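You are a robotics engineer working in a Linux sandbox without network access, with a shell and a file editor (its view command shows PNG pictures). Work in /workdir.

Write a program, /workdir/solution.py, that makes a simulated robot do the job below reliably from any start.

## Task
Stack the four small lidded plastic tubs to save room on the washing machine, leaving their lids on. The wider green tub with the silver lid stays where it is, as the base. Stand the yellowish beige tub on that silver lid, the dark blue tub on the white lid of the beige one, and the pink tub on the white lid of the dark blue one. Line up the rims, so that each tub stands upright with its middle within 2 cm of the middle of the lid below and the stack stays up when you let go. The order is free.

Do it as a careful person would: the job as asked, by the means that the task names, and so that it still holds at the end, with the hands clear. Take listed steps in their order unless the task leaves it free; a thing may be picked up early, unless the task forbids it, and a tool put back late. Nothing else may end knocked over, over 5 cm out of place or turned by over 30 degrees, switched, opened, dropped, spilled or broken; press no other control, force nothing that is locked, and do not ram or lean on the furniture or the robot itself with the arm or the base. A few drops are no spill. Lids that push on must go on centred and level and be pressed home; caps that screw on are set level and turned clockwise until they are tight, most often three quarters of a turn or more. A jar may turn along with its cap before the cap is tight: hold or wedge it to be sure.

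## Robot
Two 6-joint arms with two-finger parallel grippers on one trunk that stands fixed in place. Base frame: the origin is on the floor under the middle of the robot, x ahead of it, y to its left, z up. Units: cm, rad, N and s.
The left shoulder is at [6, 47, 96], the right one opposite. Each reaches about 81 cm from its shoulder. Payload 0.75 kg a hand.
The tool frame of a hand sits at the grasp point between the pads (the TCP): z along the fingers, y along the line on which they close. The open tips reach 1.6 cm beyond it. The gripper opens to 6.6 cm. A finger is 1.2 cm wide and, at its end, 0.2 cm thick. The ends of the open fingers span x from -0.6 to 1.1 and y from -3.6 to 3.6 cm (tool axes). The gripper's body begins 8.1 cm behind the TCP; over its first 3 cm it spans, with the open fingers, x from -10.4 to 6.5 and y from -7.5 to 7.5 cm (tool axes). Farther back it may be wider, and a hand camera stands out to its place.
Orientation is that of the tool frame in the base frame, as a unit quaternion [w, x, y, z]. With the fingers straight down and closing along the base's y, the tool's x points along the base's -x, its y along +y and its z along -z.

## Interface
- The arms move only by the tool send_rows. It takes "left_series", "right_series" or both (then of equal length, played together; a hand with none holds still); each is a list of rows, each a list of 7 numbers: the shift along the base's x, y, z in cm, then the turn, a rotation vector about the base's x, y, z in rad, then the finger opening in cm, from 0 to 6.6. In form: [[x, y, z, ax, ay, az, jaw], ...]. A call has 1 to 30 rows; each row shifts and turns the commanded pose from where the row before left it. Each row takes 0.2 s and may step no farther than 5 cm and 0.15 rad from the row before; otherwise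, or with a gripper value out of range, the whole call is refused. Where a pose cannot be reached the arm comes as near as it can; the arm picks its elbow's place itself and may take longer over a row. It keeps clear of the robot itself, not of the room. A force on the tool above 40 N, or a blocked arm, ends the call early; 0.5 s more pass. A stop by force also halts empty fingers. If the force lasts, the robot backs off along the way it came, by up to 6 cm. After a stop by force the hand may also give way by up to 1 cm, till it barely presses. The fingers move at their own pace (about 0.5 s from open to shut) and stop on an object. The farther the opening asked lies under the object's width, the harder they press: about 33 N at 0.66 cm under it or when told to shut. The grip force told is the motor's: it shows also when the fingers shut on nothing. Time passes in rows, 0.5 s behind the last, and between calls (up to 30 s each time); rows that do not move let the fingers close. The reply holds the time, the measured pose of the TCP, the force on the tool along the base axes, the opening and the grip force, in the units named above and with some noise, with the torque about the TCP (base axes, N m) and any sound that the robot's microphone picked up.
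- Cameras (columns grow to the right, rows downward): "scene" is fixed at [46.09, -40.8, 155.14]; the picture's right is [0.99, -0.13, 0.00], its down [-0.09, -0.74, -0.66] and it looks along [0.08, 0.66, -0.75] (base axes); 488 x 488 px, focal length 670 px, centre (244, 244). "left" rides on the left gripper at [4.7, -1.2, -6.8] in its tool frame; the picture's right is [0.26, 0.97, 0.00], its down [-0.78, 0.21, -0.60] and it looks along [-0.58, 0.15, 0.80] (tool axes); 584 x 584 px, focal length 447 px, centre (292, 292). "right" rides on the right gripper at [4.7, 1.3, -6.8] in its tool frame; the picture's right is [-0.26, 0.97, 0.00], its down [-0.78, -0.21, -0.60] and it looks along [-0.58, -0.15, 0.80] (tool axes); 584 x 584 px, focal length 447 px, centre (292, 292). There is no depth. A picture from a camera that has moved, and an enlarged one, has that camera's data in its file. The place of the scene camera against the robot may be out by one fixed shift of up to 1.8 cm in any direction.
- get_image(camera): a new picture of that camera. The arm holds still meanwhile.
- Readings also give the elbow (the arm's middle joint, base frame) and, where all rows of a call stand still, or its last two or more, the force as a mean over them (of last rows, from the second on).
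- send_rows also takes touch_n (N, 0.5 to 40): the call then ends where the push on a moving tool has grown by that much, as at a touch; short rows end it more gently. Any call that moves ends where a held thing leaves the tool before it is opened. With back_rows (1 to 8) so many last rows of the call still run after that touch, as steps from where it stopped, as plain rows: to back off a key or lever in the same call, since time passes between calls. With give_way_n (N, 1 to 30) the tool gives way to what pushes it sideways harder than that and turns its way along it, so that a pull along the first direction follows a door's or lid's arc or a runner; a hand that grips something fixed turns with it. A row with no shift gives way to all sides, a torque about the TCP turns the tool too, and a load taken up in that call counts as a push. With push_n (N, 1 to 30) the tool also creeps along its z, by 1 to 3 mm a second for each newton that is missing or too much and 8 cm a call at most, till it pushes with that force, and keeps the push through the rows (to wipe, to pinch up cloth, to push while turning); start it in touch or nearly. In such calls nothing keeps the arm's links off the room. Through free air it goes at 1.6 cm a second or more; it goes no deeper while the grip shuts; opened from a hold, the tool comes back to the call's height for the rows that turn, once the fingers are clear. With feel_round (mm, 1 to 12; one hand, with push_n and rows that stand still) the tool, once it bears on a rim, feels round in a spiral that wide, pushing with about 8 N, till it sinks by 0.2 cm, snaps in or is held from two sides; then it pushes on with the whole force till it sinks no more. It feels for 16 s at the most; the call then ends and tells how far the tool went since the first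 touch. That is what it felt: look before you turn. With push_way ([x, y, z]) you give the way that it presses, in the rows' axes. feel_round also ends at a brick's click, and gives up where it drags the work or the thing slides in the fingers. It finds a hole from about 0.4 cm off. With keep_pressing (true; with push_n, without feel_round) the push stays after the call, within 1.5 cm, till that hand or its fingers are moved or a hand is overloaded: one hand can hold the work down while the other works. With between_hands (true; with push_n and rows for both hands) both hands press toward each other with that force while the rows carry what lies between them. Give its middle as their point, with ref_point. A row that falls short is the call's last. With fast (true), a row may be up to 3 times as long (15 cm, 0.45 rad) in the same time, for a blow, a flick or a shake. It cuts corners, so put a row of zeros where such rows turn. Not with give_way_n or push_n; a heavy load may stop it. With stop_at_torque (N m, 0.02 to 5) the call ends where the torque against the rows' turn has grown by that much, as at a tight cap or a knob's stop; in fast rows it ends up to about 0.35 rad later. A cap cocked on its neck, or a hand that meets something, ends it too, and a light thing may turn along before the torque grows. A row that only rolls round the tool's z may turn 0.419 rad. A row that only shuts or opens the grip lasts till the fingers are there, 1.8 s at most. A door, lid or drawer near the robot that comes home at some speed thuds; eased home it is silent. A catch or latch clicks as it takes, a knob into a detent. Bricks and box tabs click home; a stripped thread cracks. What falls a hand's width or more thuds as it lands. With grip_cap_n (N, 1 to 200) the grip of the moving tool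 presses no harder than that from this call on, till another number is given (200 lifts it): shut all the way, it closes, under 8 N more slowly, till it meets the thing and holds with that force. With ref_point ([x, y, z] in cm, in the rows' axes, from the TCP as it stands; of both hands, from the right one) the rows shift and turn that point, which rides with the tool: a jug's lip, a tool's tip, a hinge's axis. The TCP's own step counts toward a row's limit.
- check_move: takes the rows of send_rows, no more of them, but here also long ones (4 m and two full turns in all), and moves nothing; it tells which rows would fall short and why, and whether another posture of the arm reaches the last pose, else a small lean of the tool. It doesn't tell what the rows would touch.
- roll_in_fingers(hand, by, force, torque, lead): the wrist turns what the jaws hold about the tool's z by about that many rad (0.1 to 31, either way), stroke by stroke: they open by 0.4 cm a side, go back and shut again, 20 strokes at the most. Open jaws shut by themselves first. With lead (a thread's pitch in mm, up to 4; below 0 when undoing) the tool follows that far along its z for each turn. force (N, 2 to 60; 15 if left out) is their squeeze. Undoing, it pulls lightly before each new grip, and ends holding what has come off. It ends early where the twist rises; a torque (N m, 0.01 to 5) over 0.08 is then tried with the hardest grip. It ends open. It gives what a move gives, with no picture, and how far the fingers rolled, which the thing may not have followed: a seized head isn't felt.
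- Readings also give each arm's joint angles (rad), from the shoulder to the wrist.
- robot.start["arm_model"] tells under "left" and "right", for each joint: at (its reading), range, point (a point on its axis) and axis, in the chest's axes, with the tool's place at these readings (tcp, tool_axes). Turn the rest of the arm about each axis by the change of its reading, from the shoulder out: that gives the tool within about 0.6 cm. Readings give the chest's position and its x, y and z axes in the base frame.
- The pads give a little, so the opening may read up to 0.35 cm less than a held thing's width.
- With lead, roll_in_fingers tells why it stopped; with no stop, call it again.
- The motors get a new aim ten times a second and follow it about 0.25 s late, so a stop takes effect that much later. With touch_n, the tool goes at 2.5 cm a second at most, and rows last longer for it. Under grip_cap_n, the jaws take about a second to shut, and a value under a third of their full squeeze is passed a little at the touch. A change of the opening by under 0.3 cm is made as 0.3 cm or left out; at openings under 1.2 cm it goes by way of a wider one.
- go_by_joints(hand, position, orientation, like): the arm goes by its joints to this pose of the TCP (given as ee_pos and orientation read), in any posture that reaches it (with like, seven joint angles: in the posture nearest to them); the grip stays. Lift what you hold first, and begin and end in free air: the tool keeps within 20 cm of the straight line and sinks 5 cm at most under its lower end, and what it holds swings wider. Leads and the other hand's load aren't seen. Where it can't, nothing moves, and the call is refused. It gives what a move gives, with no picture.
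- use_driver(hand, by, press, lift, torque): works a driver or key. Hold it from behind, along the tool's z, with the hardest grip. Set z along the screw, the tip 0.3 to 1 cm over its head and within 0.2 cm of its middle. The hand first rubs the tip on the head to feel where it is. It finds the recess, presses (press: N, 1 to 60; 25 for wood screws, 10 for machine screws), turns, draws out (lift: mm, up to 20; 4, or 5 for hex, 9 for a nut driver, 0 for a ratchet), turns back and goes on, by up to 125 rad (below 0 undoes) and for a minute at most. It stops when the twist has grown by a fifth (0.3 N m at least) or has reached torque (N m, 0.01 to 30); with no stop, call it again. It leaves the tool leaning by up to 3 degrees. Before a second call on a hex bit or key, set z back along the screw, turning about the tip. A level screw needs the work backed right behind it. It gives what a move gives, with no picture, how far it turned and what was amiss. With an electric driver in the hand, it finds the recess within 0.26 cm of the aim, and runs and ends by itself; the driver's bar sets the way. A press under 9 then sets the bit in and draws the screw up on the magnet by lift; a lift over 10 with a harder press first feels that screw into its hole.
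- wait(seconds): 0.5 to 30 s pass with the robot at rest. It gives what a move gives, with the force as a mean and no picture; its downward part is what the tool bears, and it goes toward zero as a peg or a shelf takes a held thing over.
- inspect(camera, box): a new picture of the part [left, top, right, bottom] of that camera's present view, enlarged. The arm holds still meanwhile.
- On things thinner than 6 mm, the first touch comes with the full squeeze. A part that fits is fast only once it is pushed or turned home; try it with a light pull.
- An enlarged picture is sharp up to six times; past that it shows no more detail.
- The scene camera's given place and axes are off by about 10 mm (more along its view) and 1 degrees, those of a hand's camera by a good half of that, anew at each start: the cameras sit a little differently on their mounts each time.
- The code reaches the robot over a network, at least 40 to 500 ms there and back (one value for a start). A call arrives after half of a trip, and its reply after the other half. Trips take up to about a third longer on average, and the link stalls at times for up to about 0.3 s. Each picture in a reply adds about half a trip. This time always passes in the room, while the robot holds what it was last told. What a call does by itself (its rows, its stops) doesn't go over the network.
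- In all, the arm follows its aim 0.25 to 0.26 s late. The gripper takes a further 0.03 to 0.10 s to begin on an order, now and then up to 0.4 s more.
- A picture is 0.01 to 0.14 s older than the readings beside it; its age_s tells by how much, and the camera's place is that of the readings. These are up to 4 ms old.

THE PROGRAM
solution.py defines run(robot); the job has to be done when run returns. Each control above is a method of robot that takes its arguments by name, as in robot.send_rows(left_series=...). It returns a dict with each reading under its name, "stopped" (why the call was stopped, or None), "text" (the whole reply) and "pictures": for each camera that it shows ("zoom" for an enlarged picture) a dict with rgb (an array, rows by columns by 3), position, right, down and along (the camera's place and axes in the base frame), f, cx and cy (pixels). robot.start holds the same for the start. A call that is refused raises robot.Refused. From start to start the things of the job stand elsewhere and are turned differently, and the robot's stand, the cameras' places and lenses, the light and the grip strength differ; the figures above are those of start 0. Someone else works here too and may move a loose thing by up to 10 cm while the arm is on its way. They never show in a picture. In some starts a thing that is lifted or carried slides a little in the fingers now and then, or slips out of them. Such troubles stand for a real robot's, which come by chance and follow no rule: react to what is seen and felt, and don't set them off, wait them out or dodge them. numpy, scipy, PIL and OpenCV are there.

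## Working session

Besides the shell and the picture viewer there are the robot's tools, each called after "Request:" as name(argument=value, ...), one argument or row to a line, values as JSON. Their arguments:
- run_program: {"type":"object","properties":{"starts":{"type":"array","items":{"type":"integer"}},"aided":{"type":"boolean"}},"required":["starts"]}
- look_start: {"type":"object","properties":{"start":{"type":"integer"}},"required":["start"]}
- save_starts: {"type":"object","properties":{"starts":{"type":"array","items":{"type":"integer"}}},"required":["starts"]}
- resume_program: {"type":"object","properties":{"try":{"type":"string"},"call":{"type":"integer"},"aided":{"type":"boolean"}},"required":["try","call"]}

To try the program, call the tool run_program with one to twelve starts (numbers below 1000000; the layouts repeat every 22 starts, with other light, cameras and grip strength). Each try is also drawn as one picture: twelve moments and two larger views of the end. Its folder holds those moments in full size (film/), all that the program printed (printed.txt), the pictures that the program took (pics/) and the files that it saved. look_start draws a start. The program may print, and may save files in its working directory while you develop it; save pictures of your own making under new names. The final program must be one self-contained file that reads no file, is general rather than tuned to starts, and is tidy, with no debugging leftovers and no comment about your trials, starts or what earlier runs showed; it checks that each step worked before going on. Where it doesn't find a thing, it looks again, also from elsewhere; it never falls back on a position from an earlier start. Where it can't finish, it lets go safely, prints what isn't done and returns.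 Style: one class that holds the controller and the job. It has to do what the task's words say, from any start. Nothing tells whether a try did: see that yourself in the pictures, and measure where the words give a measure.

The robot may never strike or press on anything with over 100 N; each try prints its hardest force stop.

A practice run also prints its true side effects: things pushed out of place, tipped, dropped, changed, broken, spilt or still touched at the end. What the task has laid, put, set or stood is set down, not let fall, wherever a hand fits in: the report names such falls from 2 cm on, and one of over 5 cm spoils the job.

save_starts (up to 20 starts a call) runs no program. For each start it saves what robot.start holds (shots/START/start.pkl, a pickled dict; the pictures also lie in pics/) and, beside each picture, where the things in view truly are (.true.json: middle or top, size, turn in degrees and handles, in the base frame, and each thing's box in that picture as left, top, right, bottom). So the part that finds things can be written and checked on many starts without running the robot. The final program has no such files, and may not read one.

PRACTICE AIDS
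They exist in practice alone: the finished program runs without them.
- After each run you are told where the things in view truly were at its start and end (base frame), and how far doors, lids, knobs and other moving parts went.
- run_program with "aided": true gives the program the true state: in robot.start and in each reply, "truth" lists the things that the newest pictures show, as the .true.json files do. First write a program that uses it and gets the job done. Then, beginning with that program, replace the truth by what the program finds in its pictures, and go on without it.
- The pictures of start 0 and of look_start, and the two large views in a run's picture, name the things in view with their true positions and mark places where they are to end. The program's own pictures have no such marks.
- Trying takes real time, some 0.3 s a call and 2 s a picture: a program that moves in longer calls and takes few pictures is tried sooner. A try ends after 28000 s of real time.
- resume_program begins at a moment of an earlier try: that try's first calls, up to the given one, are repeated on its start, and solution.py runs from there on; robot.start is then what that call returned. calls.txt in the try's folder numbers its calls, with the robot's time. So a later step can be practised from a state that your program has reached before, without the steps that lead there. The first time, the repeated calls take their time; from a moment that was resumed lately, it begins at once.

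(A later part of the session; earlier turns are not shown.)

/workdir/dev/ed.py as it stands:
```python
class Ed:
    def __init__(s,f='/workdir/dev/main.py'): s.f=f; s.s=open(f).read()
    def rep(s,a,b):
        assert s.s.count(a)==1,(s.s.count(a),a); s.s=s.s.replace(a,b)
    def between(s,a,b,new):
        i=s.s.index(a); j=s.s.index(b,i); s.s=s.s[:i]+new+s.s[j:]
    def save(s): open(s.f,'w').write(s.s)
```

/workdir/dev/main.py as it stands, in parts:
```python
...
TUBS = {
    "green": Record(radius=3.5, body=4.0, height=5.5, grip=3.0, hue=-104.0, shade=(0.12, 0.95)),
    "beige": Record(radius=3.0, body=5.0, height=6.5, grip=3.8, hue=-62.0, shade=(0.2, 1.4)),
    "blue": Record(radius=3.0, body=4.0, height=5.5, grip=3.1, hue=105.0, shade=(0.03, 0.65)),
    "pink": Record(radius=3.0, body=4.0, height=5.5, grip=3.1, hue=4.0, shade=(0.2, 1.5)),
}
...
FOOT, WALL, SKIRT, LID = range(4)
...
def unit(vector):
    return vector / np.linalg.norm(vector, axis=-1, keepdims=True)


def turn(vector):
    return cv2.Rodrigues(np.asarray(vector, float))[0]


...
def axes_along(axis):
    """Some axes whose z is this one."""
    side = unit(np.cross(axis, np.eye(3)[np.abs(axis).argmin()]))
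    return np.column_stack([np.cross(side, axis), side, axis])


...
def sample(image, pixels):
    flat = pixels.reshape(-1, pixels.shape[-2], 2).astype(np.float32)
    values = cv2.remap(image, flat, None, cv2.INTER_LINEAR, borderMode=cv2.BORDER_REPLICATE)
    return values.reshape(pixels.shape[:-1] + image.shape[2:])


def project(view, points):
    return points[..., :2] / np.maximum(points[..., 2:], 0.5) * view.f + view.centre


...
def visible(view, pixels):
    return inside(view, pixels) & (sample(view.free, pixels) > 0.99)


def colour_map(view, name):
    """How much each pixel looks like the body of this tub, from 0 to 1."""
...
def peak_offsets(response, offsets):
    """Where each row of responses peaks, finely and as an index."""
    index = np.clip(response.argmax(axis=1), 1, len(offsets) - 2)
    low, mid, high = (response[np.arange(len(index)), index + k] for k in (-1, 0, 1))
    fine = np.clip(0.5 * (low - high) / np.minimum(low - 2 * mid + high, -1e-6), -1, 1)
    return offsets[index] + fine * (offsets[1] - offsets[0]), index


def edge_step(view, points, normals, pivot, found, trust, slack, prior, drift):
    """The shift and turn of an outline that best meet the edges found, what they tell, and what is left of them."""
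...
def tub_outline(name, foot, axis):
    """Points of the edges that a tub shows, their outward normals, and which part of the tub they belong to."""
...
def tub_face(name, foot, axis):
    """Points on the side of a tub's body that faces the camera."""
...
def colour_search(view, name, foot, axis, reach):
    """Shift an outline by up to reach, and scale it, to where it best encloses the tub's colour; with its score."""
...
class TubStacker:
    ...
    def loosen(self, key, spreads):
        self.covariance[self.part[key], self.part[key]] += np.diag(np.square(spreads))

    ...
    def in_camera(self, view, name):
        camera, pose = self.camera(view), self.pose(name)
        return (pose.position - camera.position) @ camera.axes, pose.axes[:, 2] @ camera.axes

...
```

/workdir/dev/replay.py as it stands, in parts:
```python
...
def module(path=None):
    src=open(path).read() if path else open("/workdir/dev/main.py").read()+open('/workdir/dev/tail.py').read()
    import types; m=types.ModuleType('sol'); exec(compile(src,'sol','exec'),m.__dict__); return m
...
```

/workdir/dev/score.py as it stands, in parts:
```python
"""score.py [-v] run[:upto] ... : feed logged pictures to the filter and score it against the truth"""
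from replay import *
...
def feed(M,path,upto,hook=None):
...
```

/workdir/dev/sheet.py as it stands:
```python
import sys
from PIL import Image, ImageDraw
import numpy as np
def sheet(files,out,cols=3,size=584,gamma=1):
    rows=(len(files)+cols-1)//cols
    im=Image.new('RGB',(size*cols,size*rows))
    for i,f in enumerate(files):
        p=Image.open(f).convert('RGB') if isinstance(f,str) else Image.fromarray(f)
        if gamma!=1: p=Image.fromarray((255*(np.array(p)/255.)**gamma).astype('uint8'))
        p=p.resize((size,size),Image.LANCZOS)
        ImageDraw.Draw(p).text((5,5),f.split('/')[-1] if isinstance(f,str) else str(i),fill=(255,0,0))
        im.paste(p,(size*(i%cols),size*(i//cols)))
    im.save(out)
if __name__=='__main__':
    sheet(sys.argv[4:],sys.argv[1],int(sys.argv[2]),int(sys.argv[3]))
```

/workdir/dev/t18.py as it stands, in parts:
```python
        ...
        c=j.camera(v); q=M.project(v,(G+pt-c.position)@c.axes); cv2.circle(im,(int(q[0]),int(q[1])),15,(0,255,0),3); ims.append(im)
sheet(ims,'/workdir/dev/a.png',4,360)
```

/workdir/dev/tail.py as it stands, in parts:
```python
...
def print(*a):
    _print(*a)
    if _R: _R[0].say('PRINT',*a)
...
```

View /workdir/dev/a0.png

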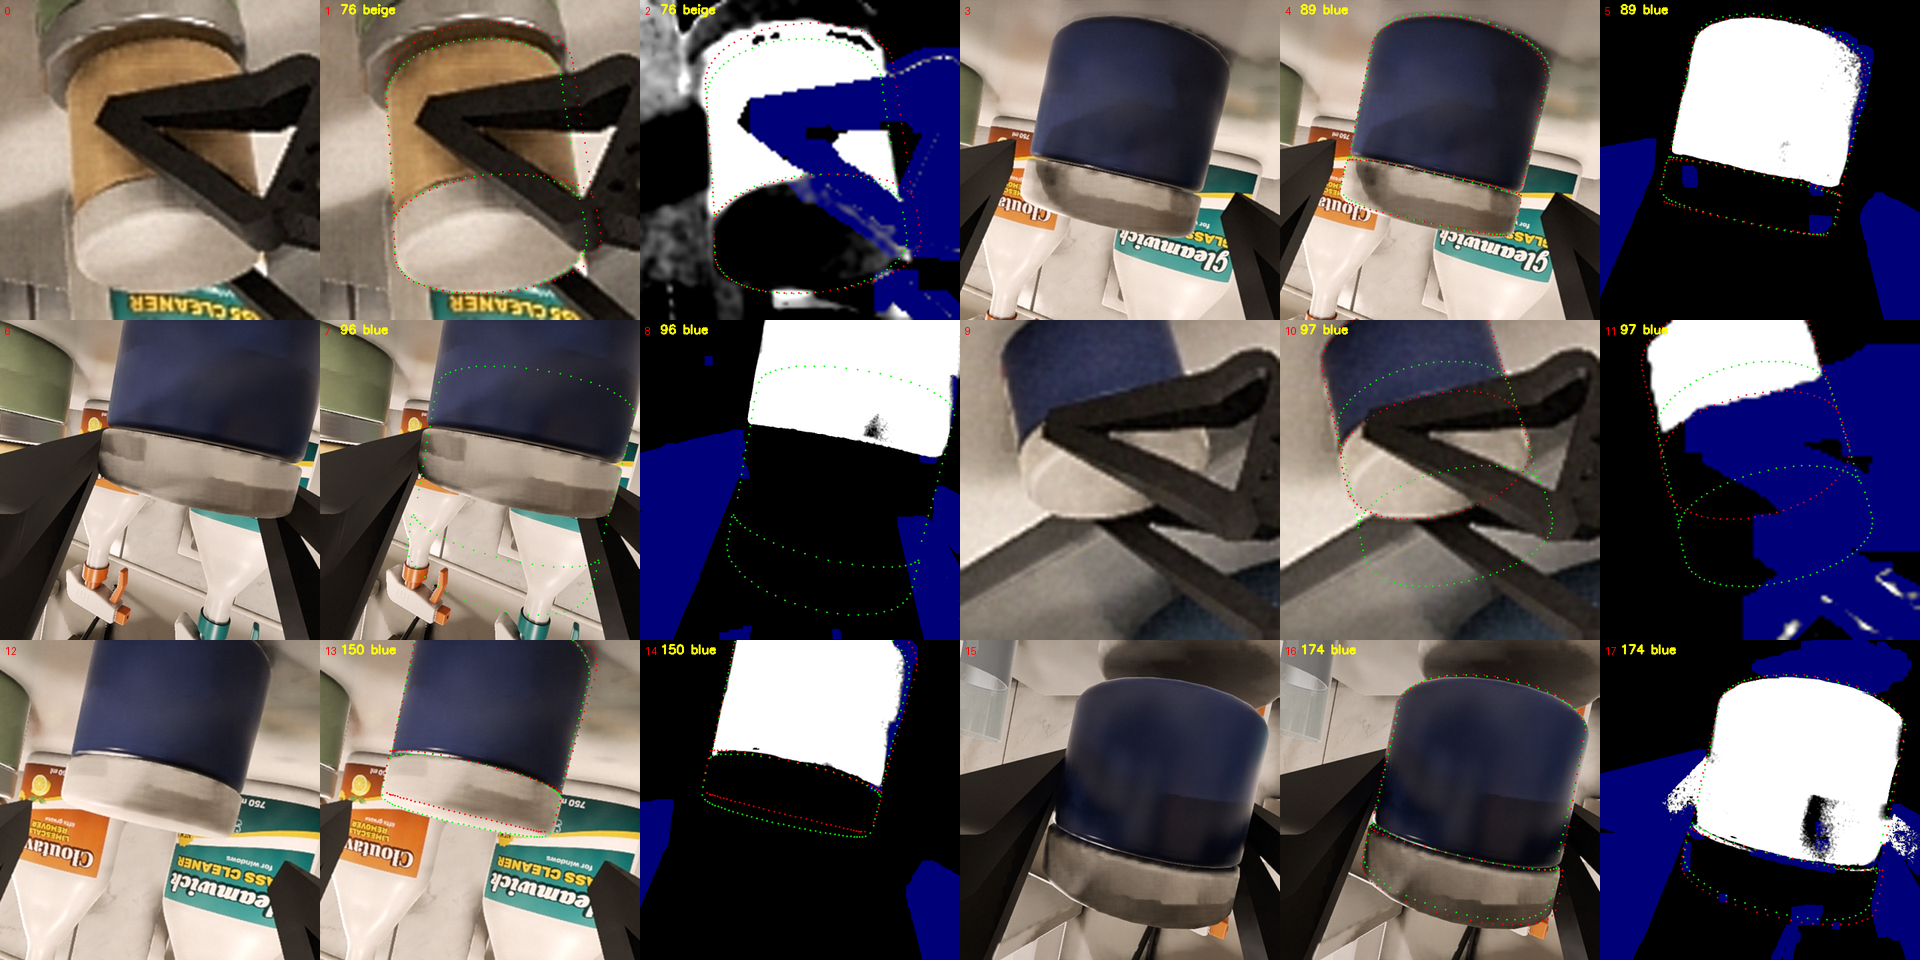

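View /workdir/dev/a6.png

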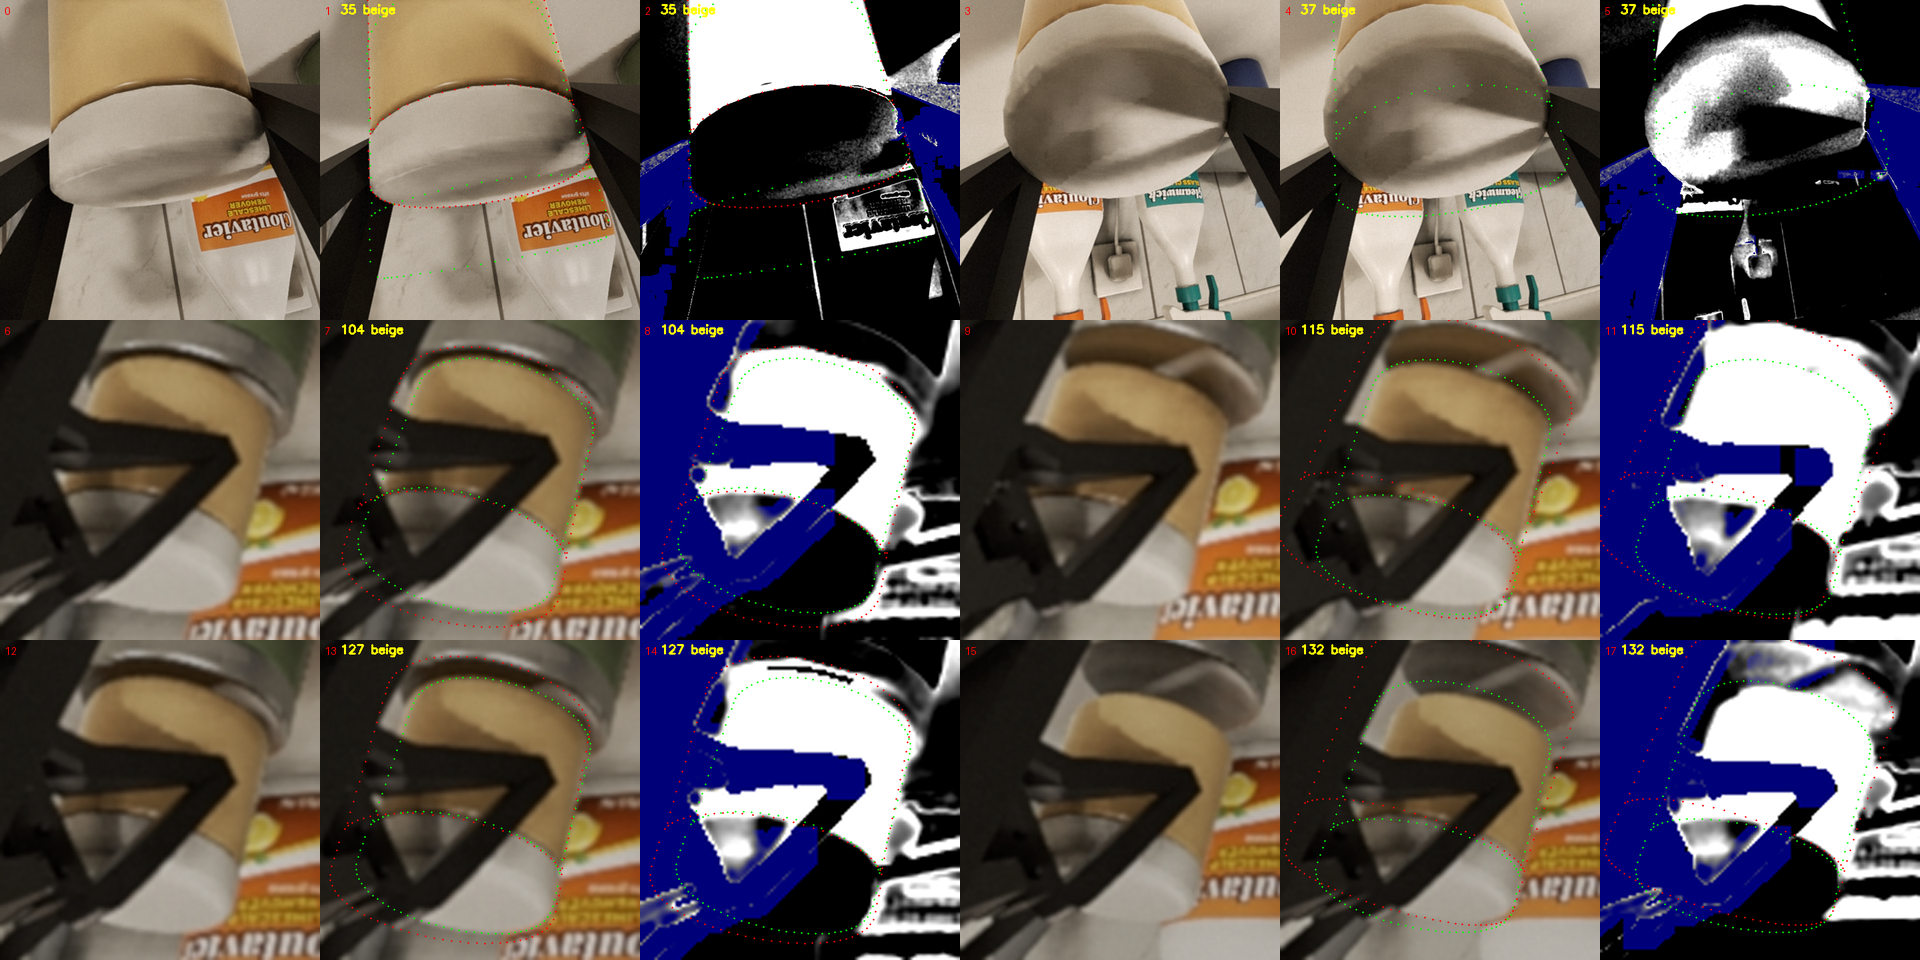

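```bash
cd /workdir/dev && export OMP_NUM_THREADS=1 OPENBLAS_NUM_THREADS=1; cat > t20.py <<'E'
from score import *
import glob
def one(p):
    M=module(); S=collections.defaultdict(list)
    def hook(s,view,name,i,L):
        if np.trace(s.covariance[s.part[name],s.part[name]])>2: return
        foot,axis=s.in_camera(view,name)
        if foot[2]<5: return
        px=M.project(view,M.tub_face(name,foot,axis)); ok=M.visible(view,px)&(M.sample(M.colour_map(view,name),px)>0.3)
        if ok.sum()>40: S[name].append([np.percentile(M.sample(view.vivid.astype(np.float32),px)[ok],q) for q in(10,50,90)]+[np.median(M.sample(view.hue.astype(np.float32),px)[ok])])
    try: feed(M,p,70 if '010' in p else 21,hook)
    except Exception as e: pass
    return p[8:]+' '+' '.join('%s %.2f %.2f %.2f h%.0f..%.0f |'%(n[:2],np.min(np.array(v)[:,0]),np.min(np.array(v)[:,1]),np.max(np.array(v)[:,2]),np.min(np.array(v)[:,3]),np.max(np.array(v)[:,3])) for n,v in sorted(S.items()))
with Pool(2) as P:
    for o in P.imap(one,sorted(glob.glob('../runs/010_*')+glob.glob('../runs/008_*')+glob.glob('../runs/006_*'))): print(o)
E
python t20.py
```

```text
006_start0 
006_start10 
006_start32 
006_start54 
008_start0 be 0.21 0.37 0.48 h-65..-60 | bl 0.18 0.42 0.52 h102..104 | gr 0.22 0.29 0.37 h-103..-97 | pi 0.17 0.27 0.47 h3..5 |
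008_start10 be 0.12 0.35 0.45 h-65..-60 | bl 0.20 0.42 0.56 h103..105 | gr 0.18 0.28 0.35 h-103..-98 | pi 0.17 0.26 0.44 h3..6 |
008_start11 be 0.18 0.33 0.42 h-65..-63 | bl 0.18 0.42 0.58 h105..107 | gr 0.15 0.27 0.31 h-105..-104 | pi 0.17 0.31 0.46 h3..4 |
008_start14 be 0.17 0.30 0.45 h-66..-60 | bl 0.15 0.42 0.55 h103..106 | gr 0.16 0.26 0.30 h-107..-105 | pi 0.22 0.36 0.44 h6..7 |
008_start18 be 0.21 0.38 0.52 h-66..-62 | bl 0.15 0.45 0.56 h104..106 | gr 0.20 0.33 0.42 h-102..-97 | pi 0.20 0.31 0.49 h1..7 |
008_start29 be 0.16 0.37 0.46 h-64..-63 | bl 0.15 0.44 0.56 h106..109 | gr 0.20 0.29 0.38 h-109..-103 | pi 0.20 0.29 0.47 h4..7 |
008_start6 be 0.19 0.31 0.44 h-69..-66 | bl 0.17 0.44 0.53 h104..105 | gr 0.20 0.30 0.36 h-101..-100 | pi 0.20 0.27 0.47 h-1..4 |
008_start7 be 0.17 0.37 0.47 h-63..-63 | bl 0.18 0.43 0.52 h103..106 | gr 0.16 0.28 0.37 h-106..-99 | pi 0.18 0.29 0.46 h2..6 |
010_start0 be 0.17 0.21 0.64 h-70..-59 | bl 0.14 0.42 0.52 h102..104 | gr 0.18 0.28 0.38 h-103..-97 | pi 0.17 0.26 0.46 h2..6 |
010_start14 be 0.16 0.30 0.55 h-67..-60 | bl 0.16 0.41 0.56 h103..106 | gr 0.17 0.25 0.33 h-108..-104 | pi 0.16 0.34 0.45 h6..6 |
010_start6 be 0.19 0.30 0.46 h-70..-65 | bl 0.18 0.43 0.52 h103..105 | gr 0.18 0.30 0.37 h-104..-100 | pi 0.20 0.27 0.47 h-1..4 |
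010_start7 be 0.17 0.34 0.49 h-66..-60 | bl 0.18 0.42 0.51 h103..107 | gr 0.16 0.27 0.36 h-107..-100 | pi 0.18 0.29 0.50 h1..6 |
```

```bash
cd /workdir/dev && export OMP_NUM_THREADS=1 OPENBLAS_NUM_THREADS=1; cat > e.py <<'E'
from ed import Ed
e=Ed()
e.rep("hue=-104.0, shade","hue=-104.0, vivid=0.27, shade")
e.rep("hue=-62.0, shade","hue=-62.0, vivid=0.4, shade")
e.rep("hue=105.0, shade","hue=105.0, vivid=0.4, shade")
e.rep("hue=4.0, shade","hue=4.0, vivid=0.28, shade")
e.rep("np.clip((view.vivid - 0.08) / 0.09, 0, 1)","np.clip((view.vivid / tub.vivid - 0.33) / 0.3, 0, 1)")
e.between('def fit_tub(view, name, foot, axis, reach):','def colour_blobs','''def fit_edges(view, name, foot, axis, rough):
    """Fit a tub's outline to the sharp edges near it; from a rough pose, to its colour's border first.

    A shiny lid mirrors the tub that stands on it, so the colour's border at the foot counts for little."""
    colour = colour_map(view, name)
    half = TUBS[name].height / 2
    middle = foot + half * axis
    first_middle, first_axis = middle, axis
    size = view.f / middle[2]
    prior = np.diag(np.repeat([2.0, 0.12] if rough else [0.4, 0.03], 3) ** -2.0)
    coarse = [max(0.5 * size, 4)] * 3 + [max(0.25 * size, 3)] * 2 if rough else []
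    fine = [max(0.15 * size, 2.5)] * 2 + [max(0.08 * size, 2.0)] * 2 + [1.5] * 3
    for stage, width in enumerate(coarse + fine):
        points, normals, kinds = tub_outline(name, middle - half * axis, axis)
        if len(points) < 20 or middle[2] < 3:
            return None
        pixels, across = project(view, points)[:, None], unit(normals[:, :2])[:, None]
        offsets = np.linspace(-2, 2, 21) * width
        line = pixels + offsets[:, None] * across
        nearness = np.exp(-0.25 * (offsets / width) ** 2)
        band = across * max(0.1 * size, 1.5)
        within, beyond = (sum(sample(colour, line + k * band) for k in ks) / 2 for ks in ((-0.5, -1.5), (0.5, 1.5)))
        if stage < len(coarse):
            clarity = np.clip(within - beyond, 0, 1) * np.array([0.3, 1.0, 1.0, 0.0])[kinds, None]
            found, index = peak_offsets(clarity * nearness, offsets)
        else:
            beside = [line + k * across[..., ::-1] * (1, -1) for k in (-1.5, 0, 1.5)]
            change = sum(sample(view.rgb, spot + across) - sample(view.rgb, spot - across) for spot in beside) / 3
            change = np.linalg.norm(change, axis=2)
            clarity = change / (change + 15)
            favour = np.choose(kinds[:, None], [within, within - beyond, within - beyond, 0.5]).clip(0, 0.5) + 0.5
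            _, index = peak_offsets(np.sqrt(change) * favour * nearness, offsets)
            found, index = peak_offsets(change * (np.abs(np.arange(len(offsets)) - index[:, None]) <= 2), offsets)
        seen = visible(view, line[:, 5:16:5]).all(axis=1)
        clarity = clarity[np.arange(len(index)), index] * seen
        trust = (clarity / max(width / 2, 0.8) * np.where(kinds == LID, 0.5, 1.0)) ** 2
        drift = np.concatenate([middle - first_middle, np.cross(first_axis, axis)])
        move, information, error = edge_step(view, points, normals, middle, found, trust, 0.5 * width, prior, drift)
        middle, axis = middle + move[:3], turn(move[3:]) @ axis
    body = kinds != LID
    met = (np.abs(error) < max(1.2, 0.03 * size)) & (clarity > 0.25)
    edges = met[body].sum() / max(seen[body].sum(), 1)
    if seen[body].sum() < 0.35 * body.sum() or edges < 0.65:
        return None
    return Record(middle=middle, axis=axis, information=information / (1 + (0.1 * size) ** 2), edges=edges,
                  seen=seen[body].mean(), merit=(met * clarity ** 2).sum() / seen.sum())


def fit_tub(view, name, foot, axis, reach):
    """The better of two fits: from this pose, and from where the tub's colour shows within reach. Or None."""
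    shifted, score = colour_search(view, name, foot, axis, reach)
    fits = [fit_edges(view, name, foot, axis, False), fit_edges(view, name, shifted, axis, True)] if score > 0.4 else []
    fit = max(filter(None, fits), key=lambda fit: fit.merit, default=None)
    return fit and Record(score=score, **vars(fit))


''')
e.rep("np.linalg.inv(fit.information / 3 + 0.1 * np.eye(6))","np.linalg.inv(fit.information / 2 + 0.1 * np.eye(6))")
e.rep("1.0, 7.0)\n        fit = fit_tub","2.5, 7.0)\n        fit = fit_tub")
e.rep('''        if name in self.tubs and self.tubs[name].holder:
            self.loosen(name, [1.0, 1.0, 1.0, 0.3, 0.3, 0])
''','''        if name in self.tubs and self.tubs[name].holder:
            if self.tubs[name].holder is not view.arm:
                return False
            self.loosen(name, [1.0, 1.0, 1.0, 0.3, 0.3, 0])
''')
e.save()
E
python e.py; python score.py -v 010_start0:240 010_start6:300 010_start7 010_start14:200
```

```text
010_start0 26s far 151/0/1 near 36/0/1 on 49/0/0 held 47/5/2 carried 21/0/1 | err med 0.26 p95 0.35 tilt rms 0.9
     35:grf 96:blh* 104:grn 163:blh* 178:blh* E178:bl1.2 179:blc 180:blh* E180:bl2.9 E181:bl2.1 184:blh 186:blh 188:blh*
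010_start6 31s far 250/0/0 near 22/0/0 on 0/0/0 held 61/0/15 carried 16/0/2 | err med 0.17 p95 0.27 tilt rms 1.5
     35:beh 37:beh 39:beh 41:beh 43:beh 45:beh 47:beh 50:beh 53:beh 56:beh 59:beh 62:beh 65:beh 68:beh 71:beh 127:bec 129:bec
010_start7 14s far 92/0/1 near 18/0/0 on 32/0/0 held 21/0/0 carried 13/0/0 | err med 0.06 p95 0.12 tilt rms 0.6
     51:blf
010_start14 23s far 134/0/1 near 18/0/3 on 32/0/0 held 51/0/0 carried 29/0/0 | err med 0.11 p95 0.21 tilt rms 0.6
     29:grn 31:grn 89:pif 128:grn
```

```bash
cd /workdir/dev && export OMP_NUM_THREADS=1 OPENBLAS_NUM_THREADS=1; cat > show.py <<'E'
"""show.py run call:name ... : draw expected (green) and fitted (red) outlines"""
from score import *
from sheet import sheet
M=module(); ims=[]
for arg in ' '.join(sys.argv[1:]).split(' / '):
    path,*rest=arg.split(); want=[(int(a.split(':')[0]),a.split(':')[1]) for a in rest]
    def hook(s,view,name,i,L):
        if (i,name[:2]) in want:
            foot,axis=s.in_camera(view,name); fit=M.fit_tub(view,name,foot,axis,2.5); rgb=L[i][2]['pictures'][view.arm.side]['rgb']
            sh,sc=M.colour_search(view,name,foot,axis,2.5)
            print(i,name,'score %.2f'%sc,fit and 'edges %.2f seen %.2f merit %.2f'%(fit.edges,fit.seen,fit.merit))
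            mid=M.project(view,foot+axis*3); half=int(min(max(5.5*view.f/foot[2],40),292)); x0,y0=(int(np.clip(v-half,0,584-2*half)) for v in mid)
            K=400/(2*half); crop=lambda a: cv2.resize(a[y0:y0+2*half,x0:x0+2*half],(400,400),interpolation=cv2.INTER_CUBIC)
            cm=np.dstack([M.colour_map(view,name)*200]*2+[np.maximum(M.colour_map(view,name)*200,(1-view.free)*120)]).astype(np.uint8)
            for t in (crop(rgb),crop(cm)):
                for pose,col in (((foot,axis),(0,255,0)),((sh,axis),(255,0,255)),((fit.middle-fit.axis*M.TUBS[name].height/2,fit.axis) if fit else None,(255,0,0))):
                    if pose is not None:
                        for p in M.project(view,M.tub_outline(name,*pose)[0]): cv2.circle(t,tuple(int(v) for v in (p+.5-(x0,y0))*K),1,col,-1)
                cv2.putText(t,'%d %s'%(i,name),(30,20),0,.6,(255,255,0),2); ims.append(t)
    feed(M,'../runs/'+path,max(c for c,_ in want)+1,hook)
sheet(ims,'/workdir/dev/a.png',4,400)
E
python show.py 010_start6 35:be 62:be 127:be / 010_start0 184:bl 186:bl / 010_start7 51:bl
```

```text
35 beige score 0.96 None
62 beige score 0.31 None
127 beige score 0.80 edges 0.89 seen 0.65 merit 0.55
184 blue score 0.93 None
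186 blue score 0.90 None
51 blue score 0.81 None
```

View /workdir/dev/a.png

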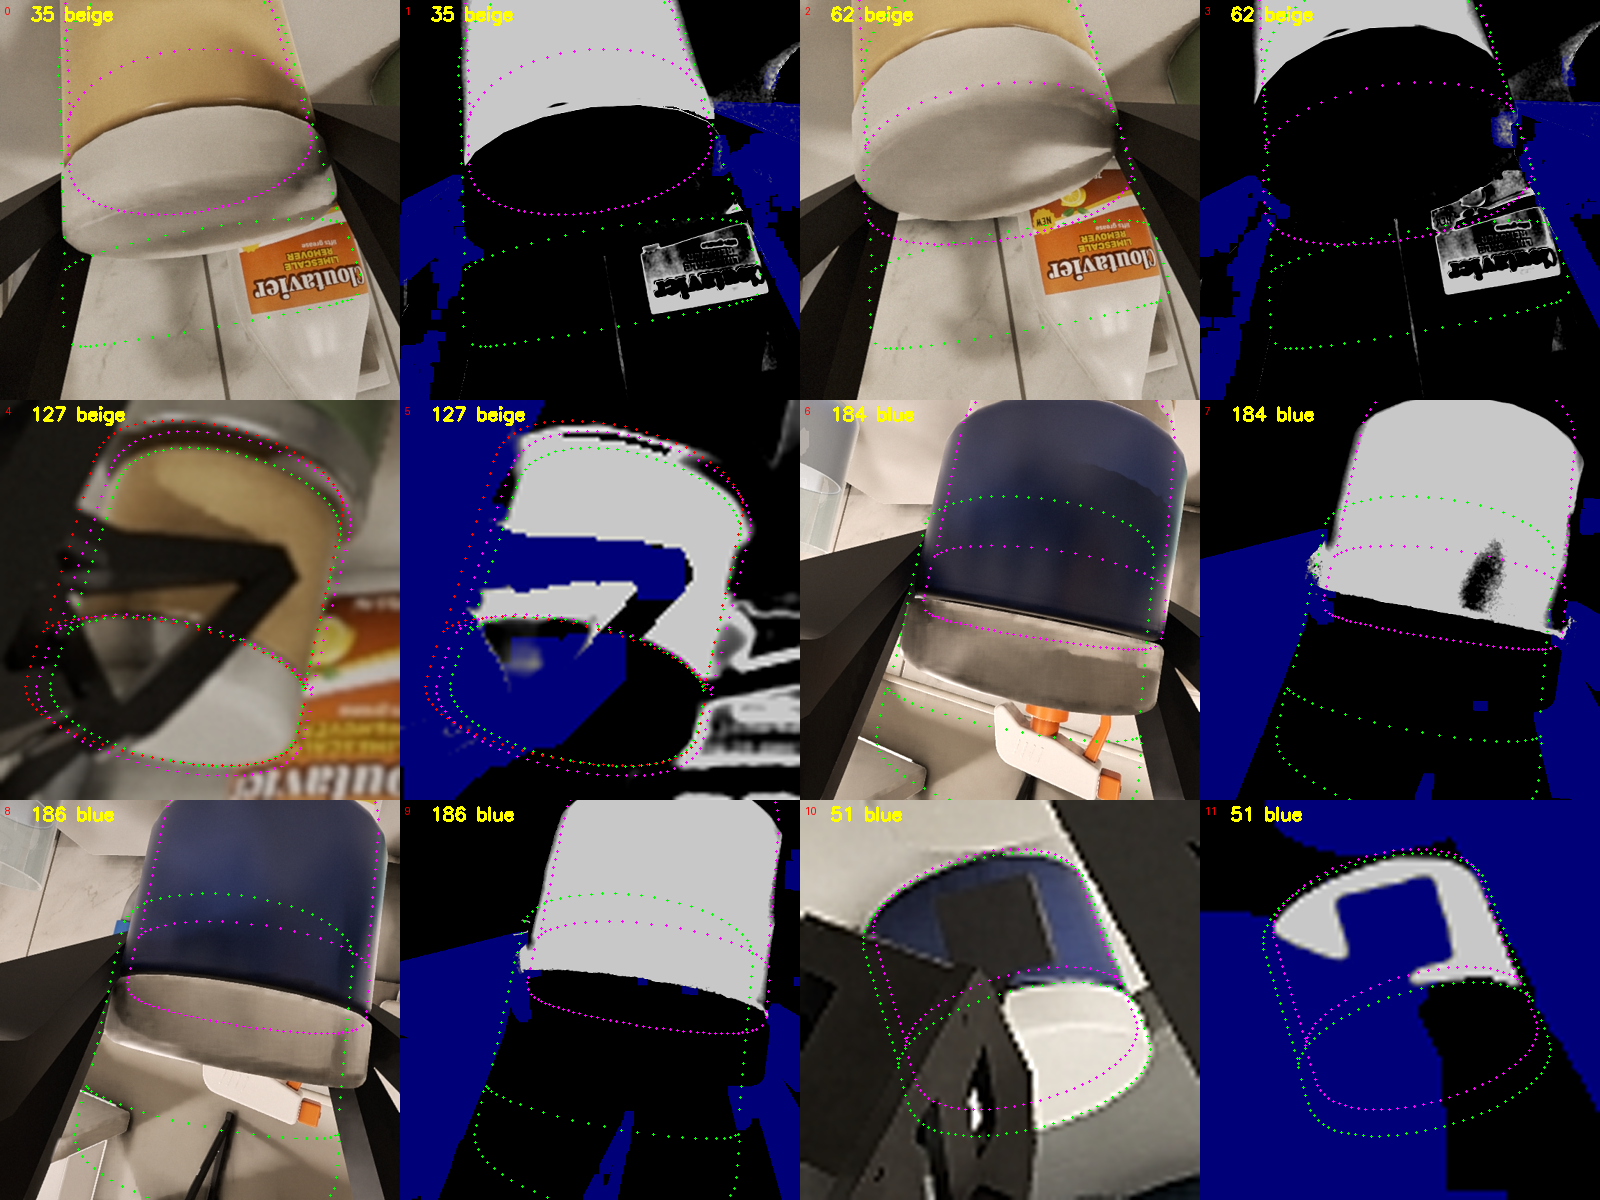

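```bash
cd /workdir/dev && export OMP_NUM_THREADS=1 OPENBLAS_NUM_THREADS=1; cat > e.py <<'E'
from ed import Ed
e=Ed()
e.between('def colour_search(view, name, foot, axis, reach):','def fit_edges','''def colour_search(view, name, foot, axis, reach):
    """Shift a tub by up to reach across the view, and along it, till it best encloses its colour; with the score."""
    colour = colour_map(view, name)
    middle = foot + axis * TUBS[name].body / 2
    points, normals, kinds = tub_outline(name, foot, axis)
    rim, step = points[kinds != LID], 0.3 * normals[kinds != LID]
    if len(rim) < 10 or middle[2] < 3:
        return foot, 0.0
    inner, outer = np.vstack([tub_face(name, foot, axis), rim - step]), np.vstack([rim + step, rim + 2.5 * step])
    shift = np.zeros(3)
    for across, along in ((reach, 0.16 * middle[2]), (reach / 4, 0.06 * middle[2])):
        grid = np.meshgrid(*[np.linspace(-across, across, 11)] * 2, np.linspace(-along, along, 5))
        shifts = shift + np.stack(grid, axis=-1).reshape(-1, 3) @ axes_along(unit(middle)).T
        means = []
        for spots, least in ((inner, 0.4), (outer, 0.2)):
            pixels = project(view, spots + shifts[:, None])
            seen = visible(view, pixels)
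            means.append((sample(colour, pixels) * seen).sum(1) / np.maximum(seen.sum(1), least * len(spots)))
        scores = means[0] - means[1] - 0.002 * np.linalg.norm(shifts, axis=1)
        shift = shifts[scores.argmax()]
    return foot + shift, scores.max()


''')
e.rep("merit=(met * clarity ** 2).sum() / seen.sum())","merit=(met * clarity ** 2).sum() / seen.sum() * (0.8 if rough else 1.0))")
e.save()
E
python e.py; python score.py -v 010_start0:240 010_start6:300 010_start7 010_start14:200
```

```text
010_start0 22s far 151/0/1 near 36/0/1 on 49/0/0 held 49/4/1 carried 21/0/1 | err med 0.25 p95 0.36 tilt rms 0.9
     35:grf 96:blh* 118:grn 163:blh* 178:blh 179:blc 180:blh* E180:bl3.0 E181:bl2.2 184:blh* E184:bl3.5
010_start6 27s far 250/0/0 near 22/0/0 on 0/0/0 held 67/1/8 carried 18/0/0 | err med 0.17 p95 0.26 tilt rms 1.7
     35:beh* 37:beh 39:beh 41:beh 43:beh 45:beh 47:beh 50:beh 53:beh
010_start7 12s far 92/0/1 near 18/0/0 on 32/0/0 held 21/0/0 carried 13/0/0 | err med 0.07 p95 0.13 tilt rms 0.6
     51:blf
010_start14 19s far 134/0/1 near 18/0/3 on 32/0/0 held 51/0/0 carried 29/0/0 | err med 0.11 p95 0.20 tilt rms 0.6
     29:grn 31:grn 89:pif 128:grn
```

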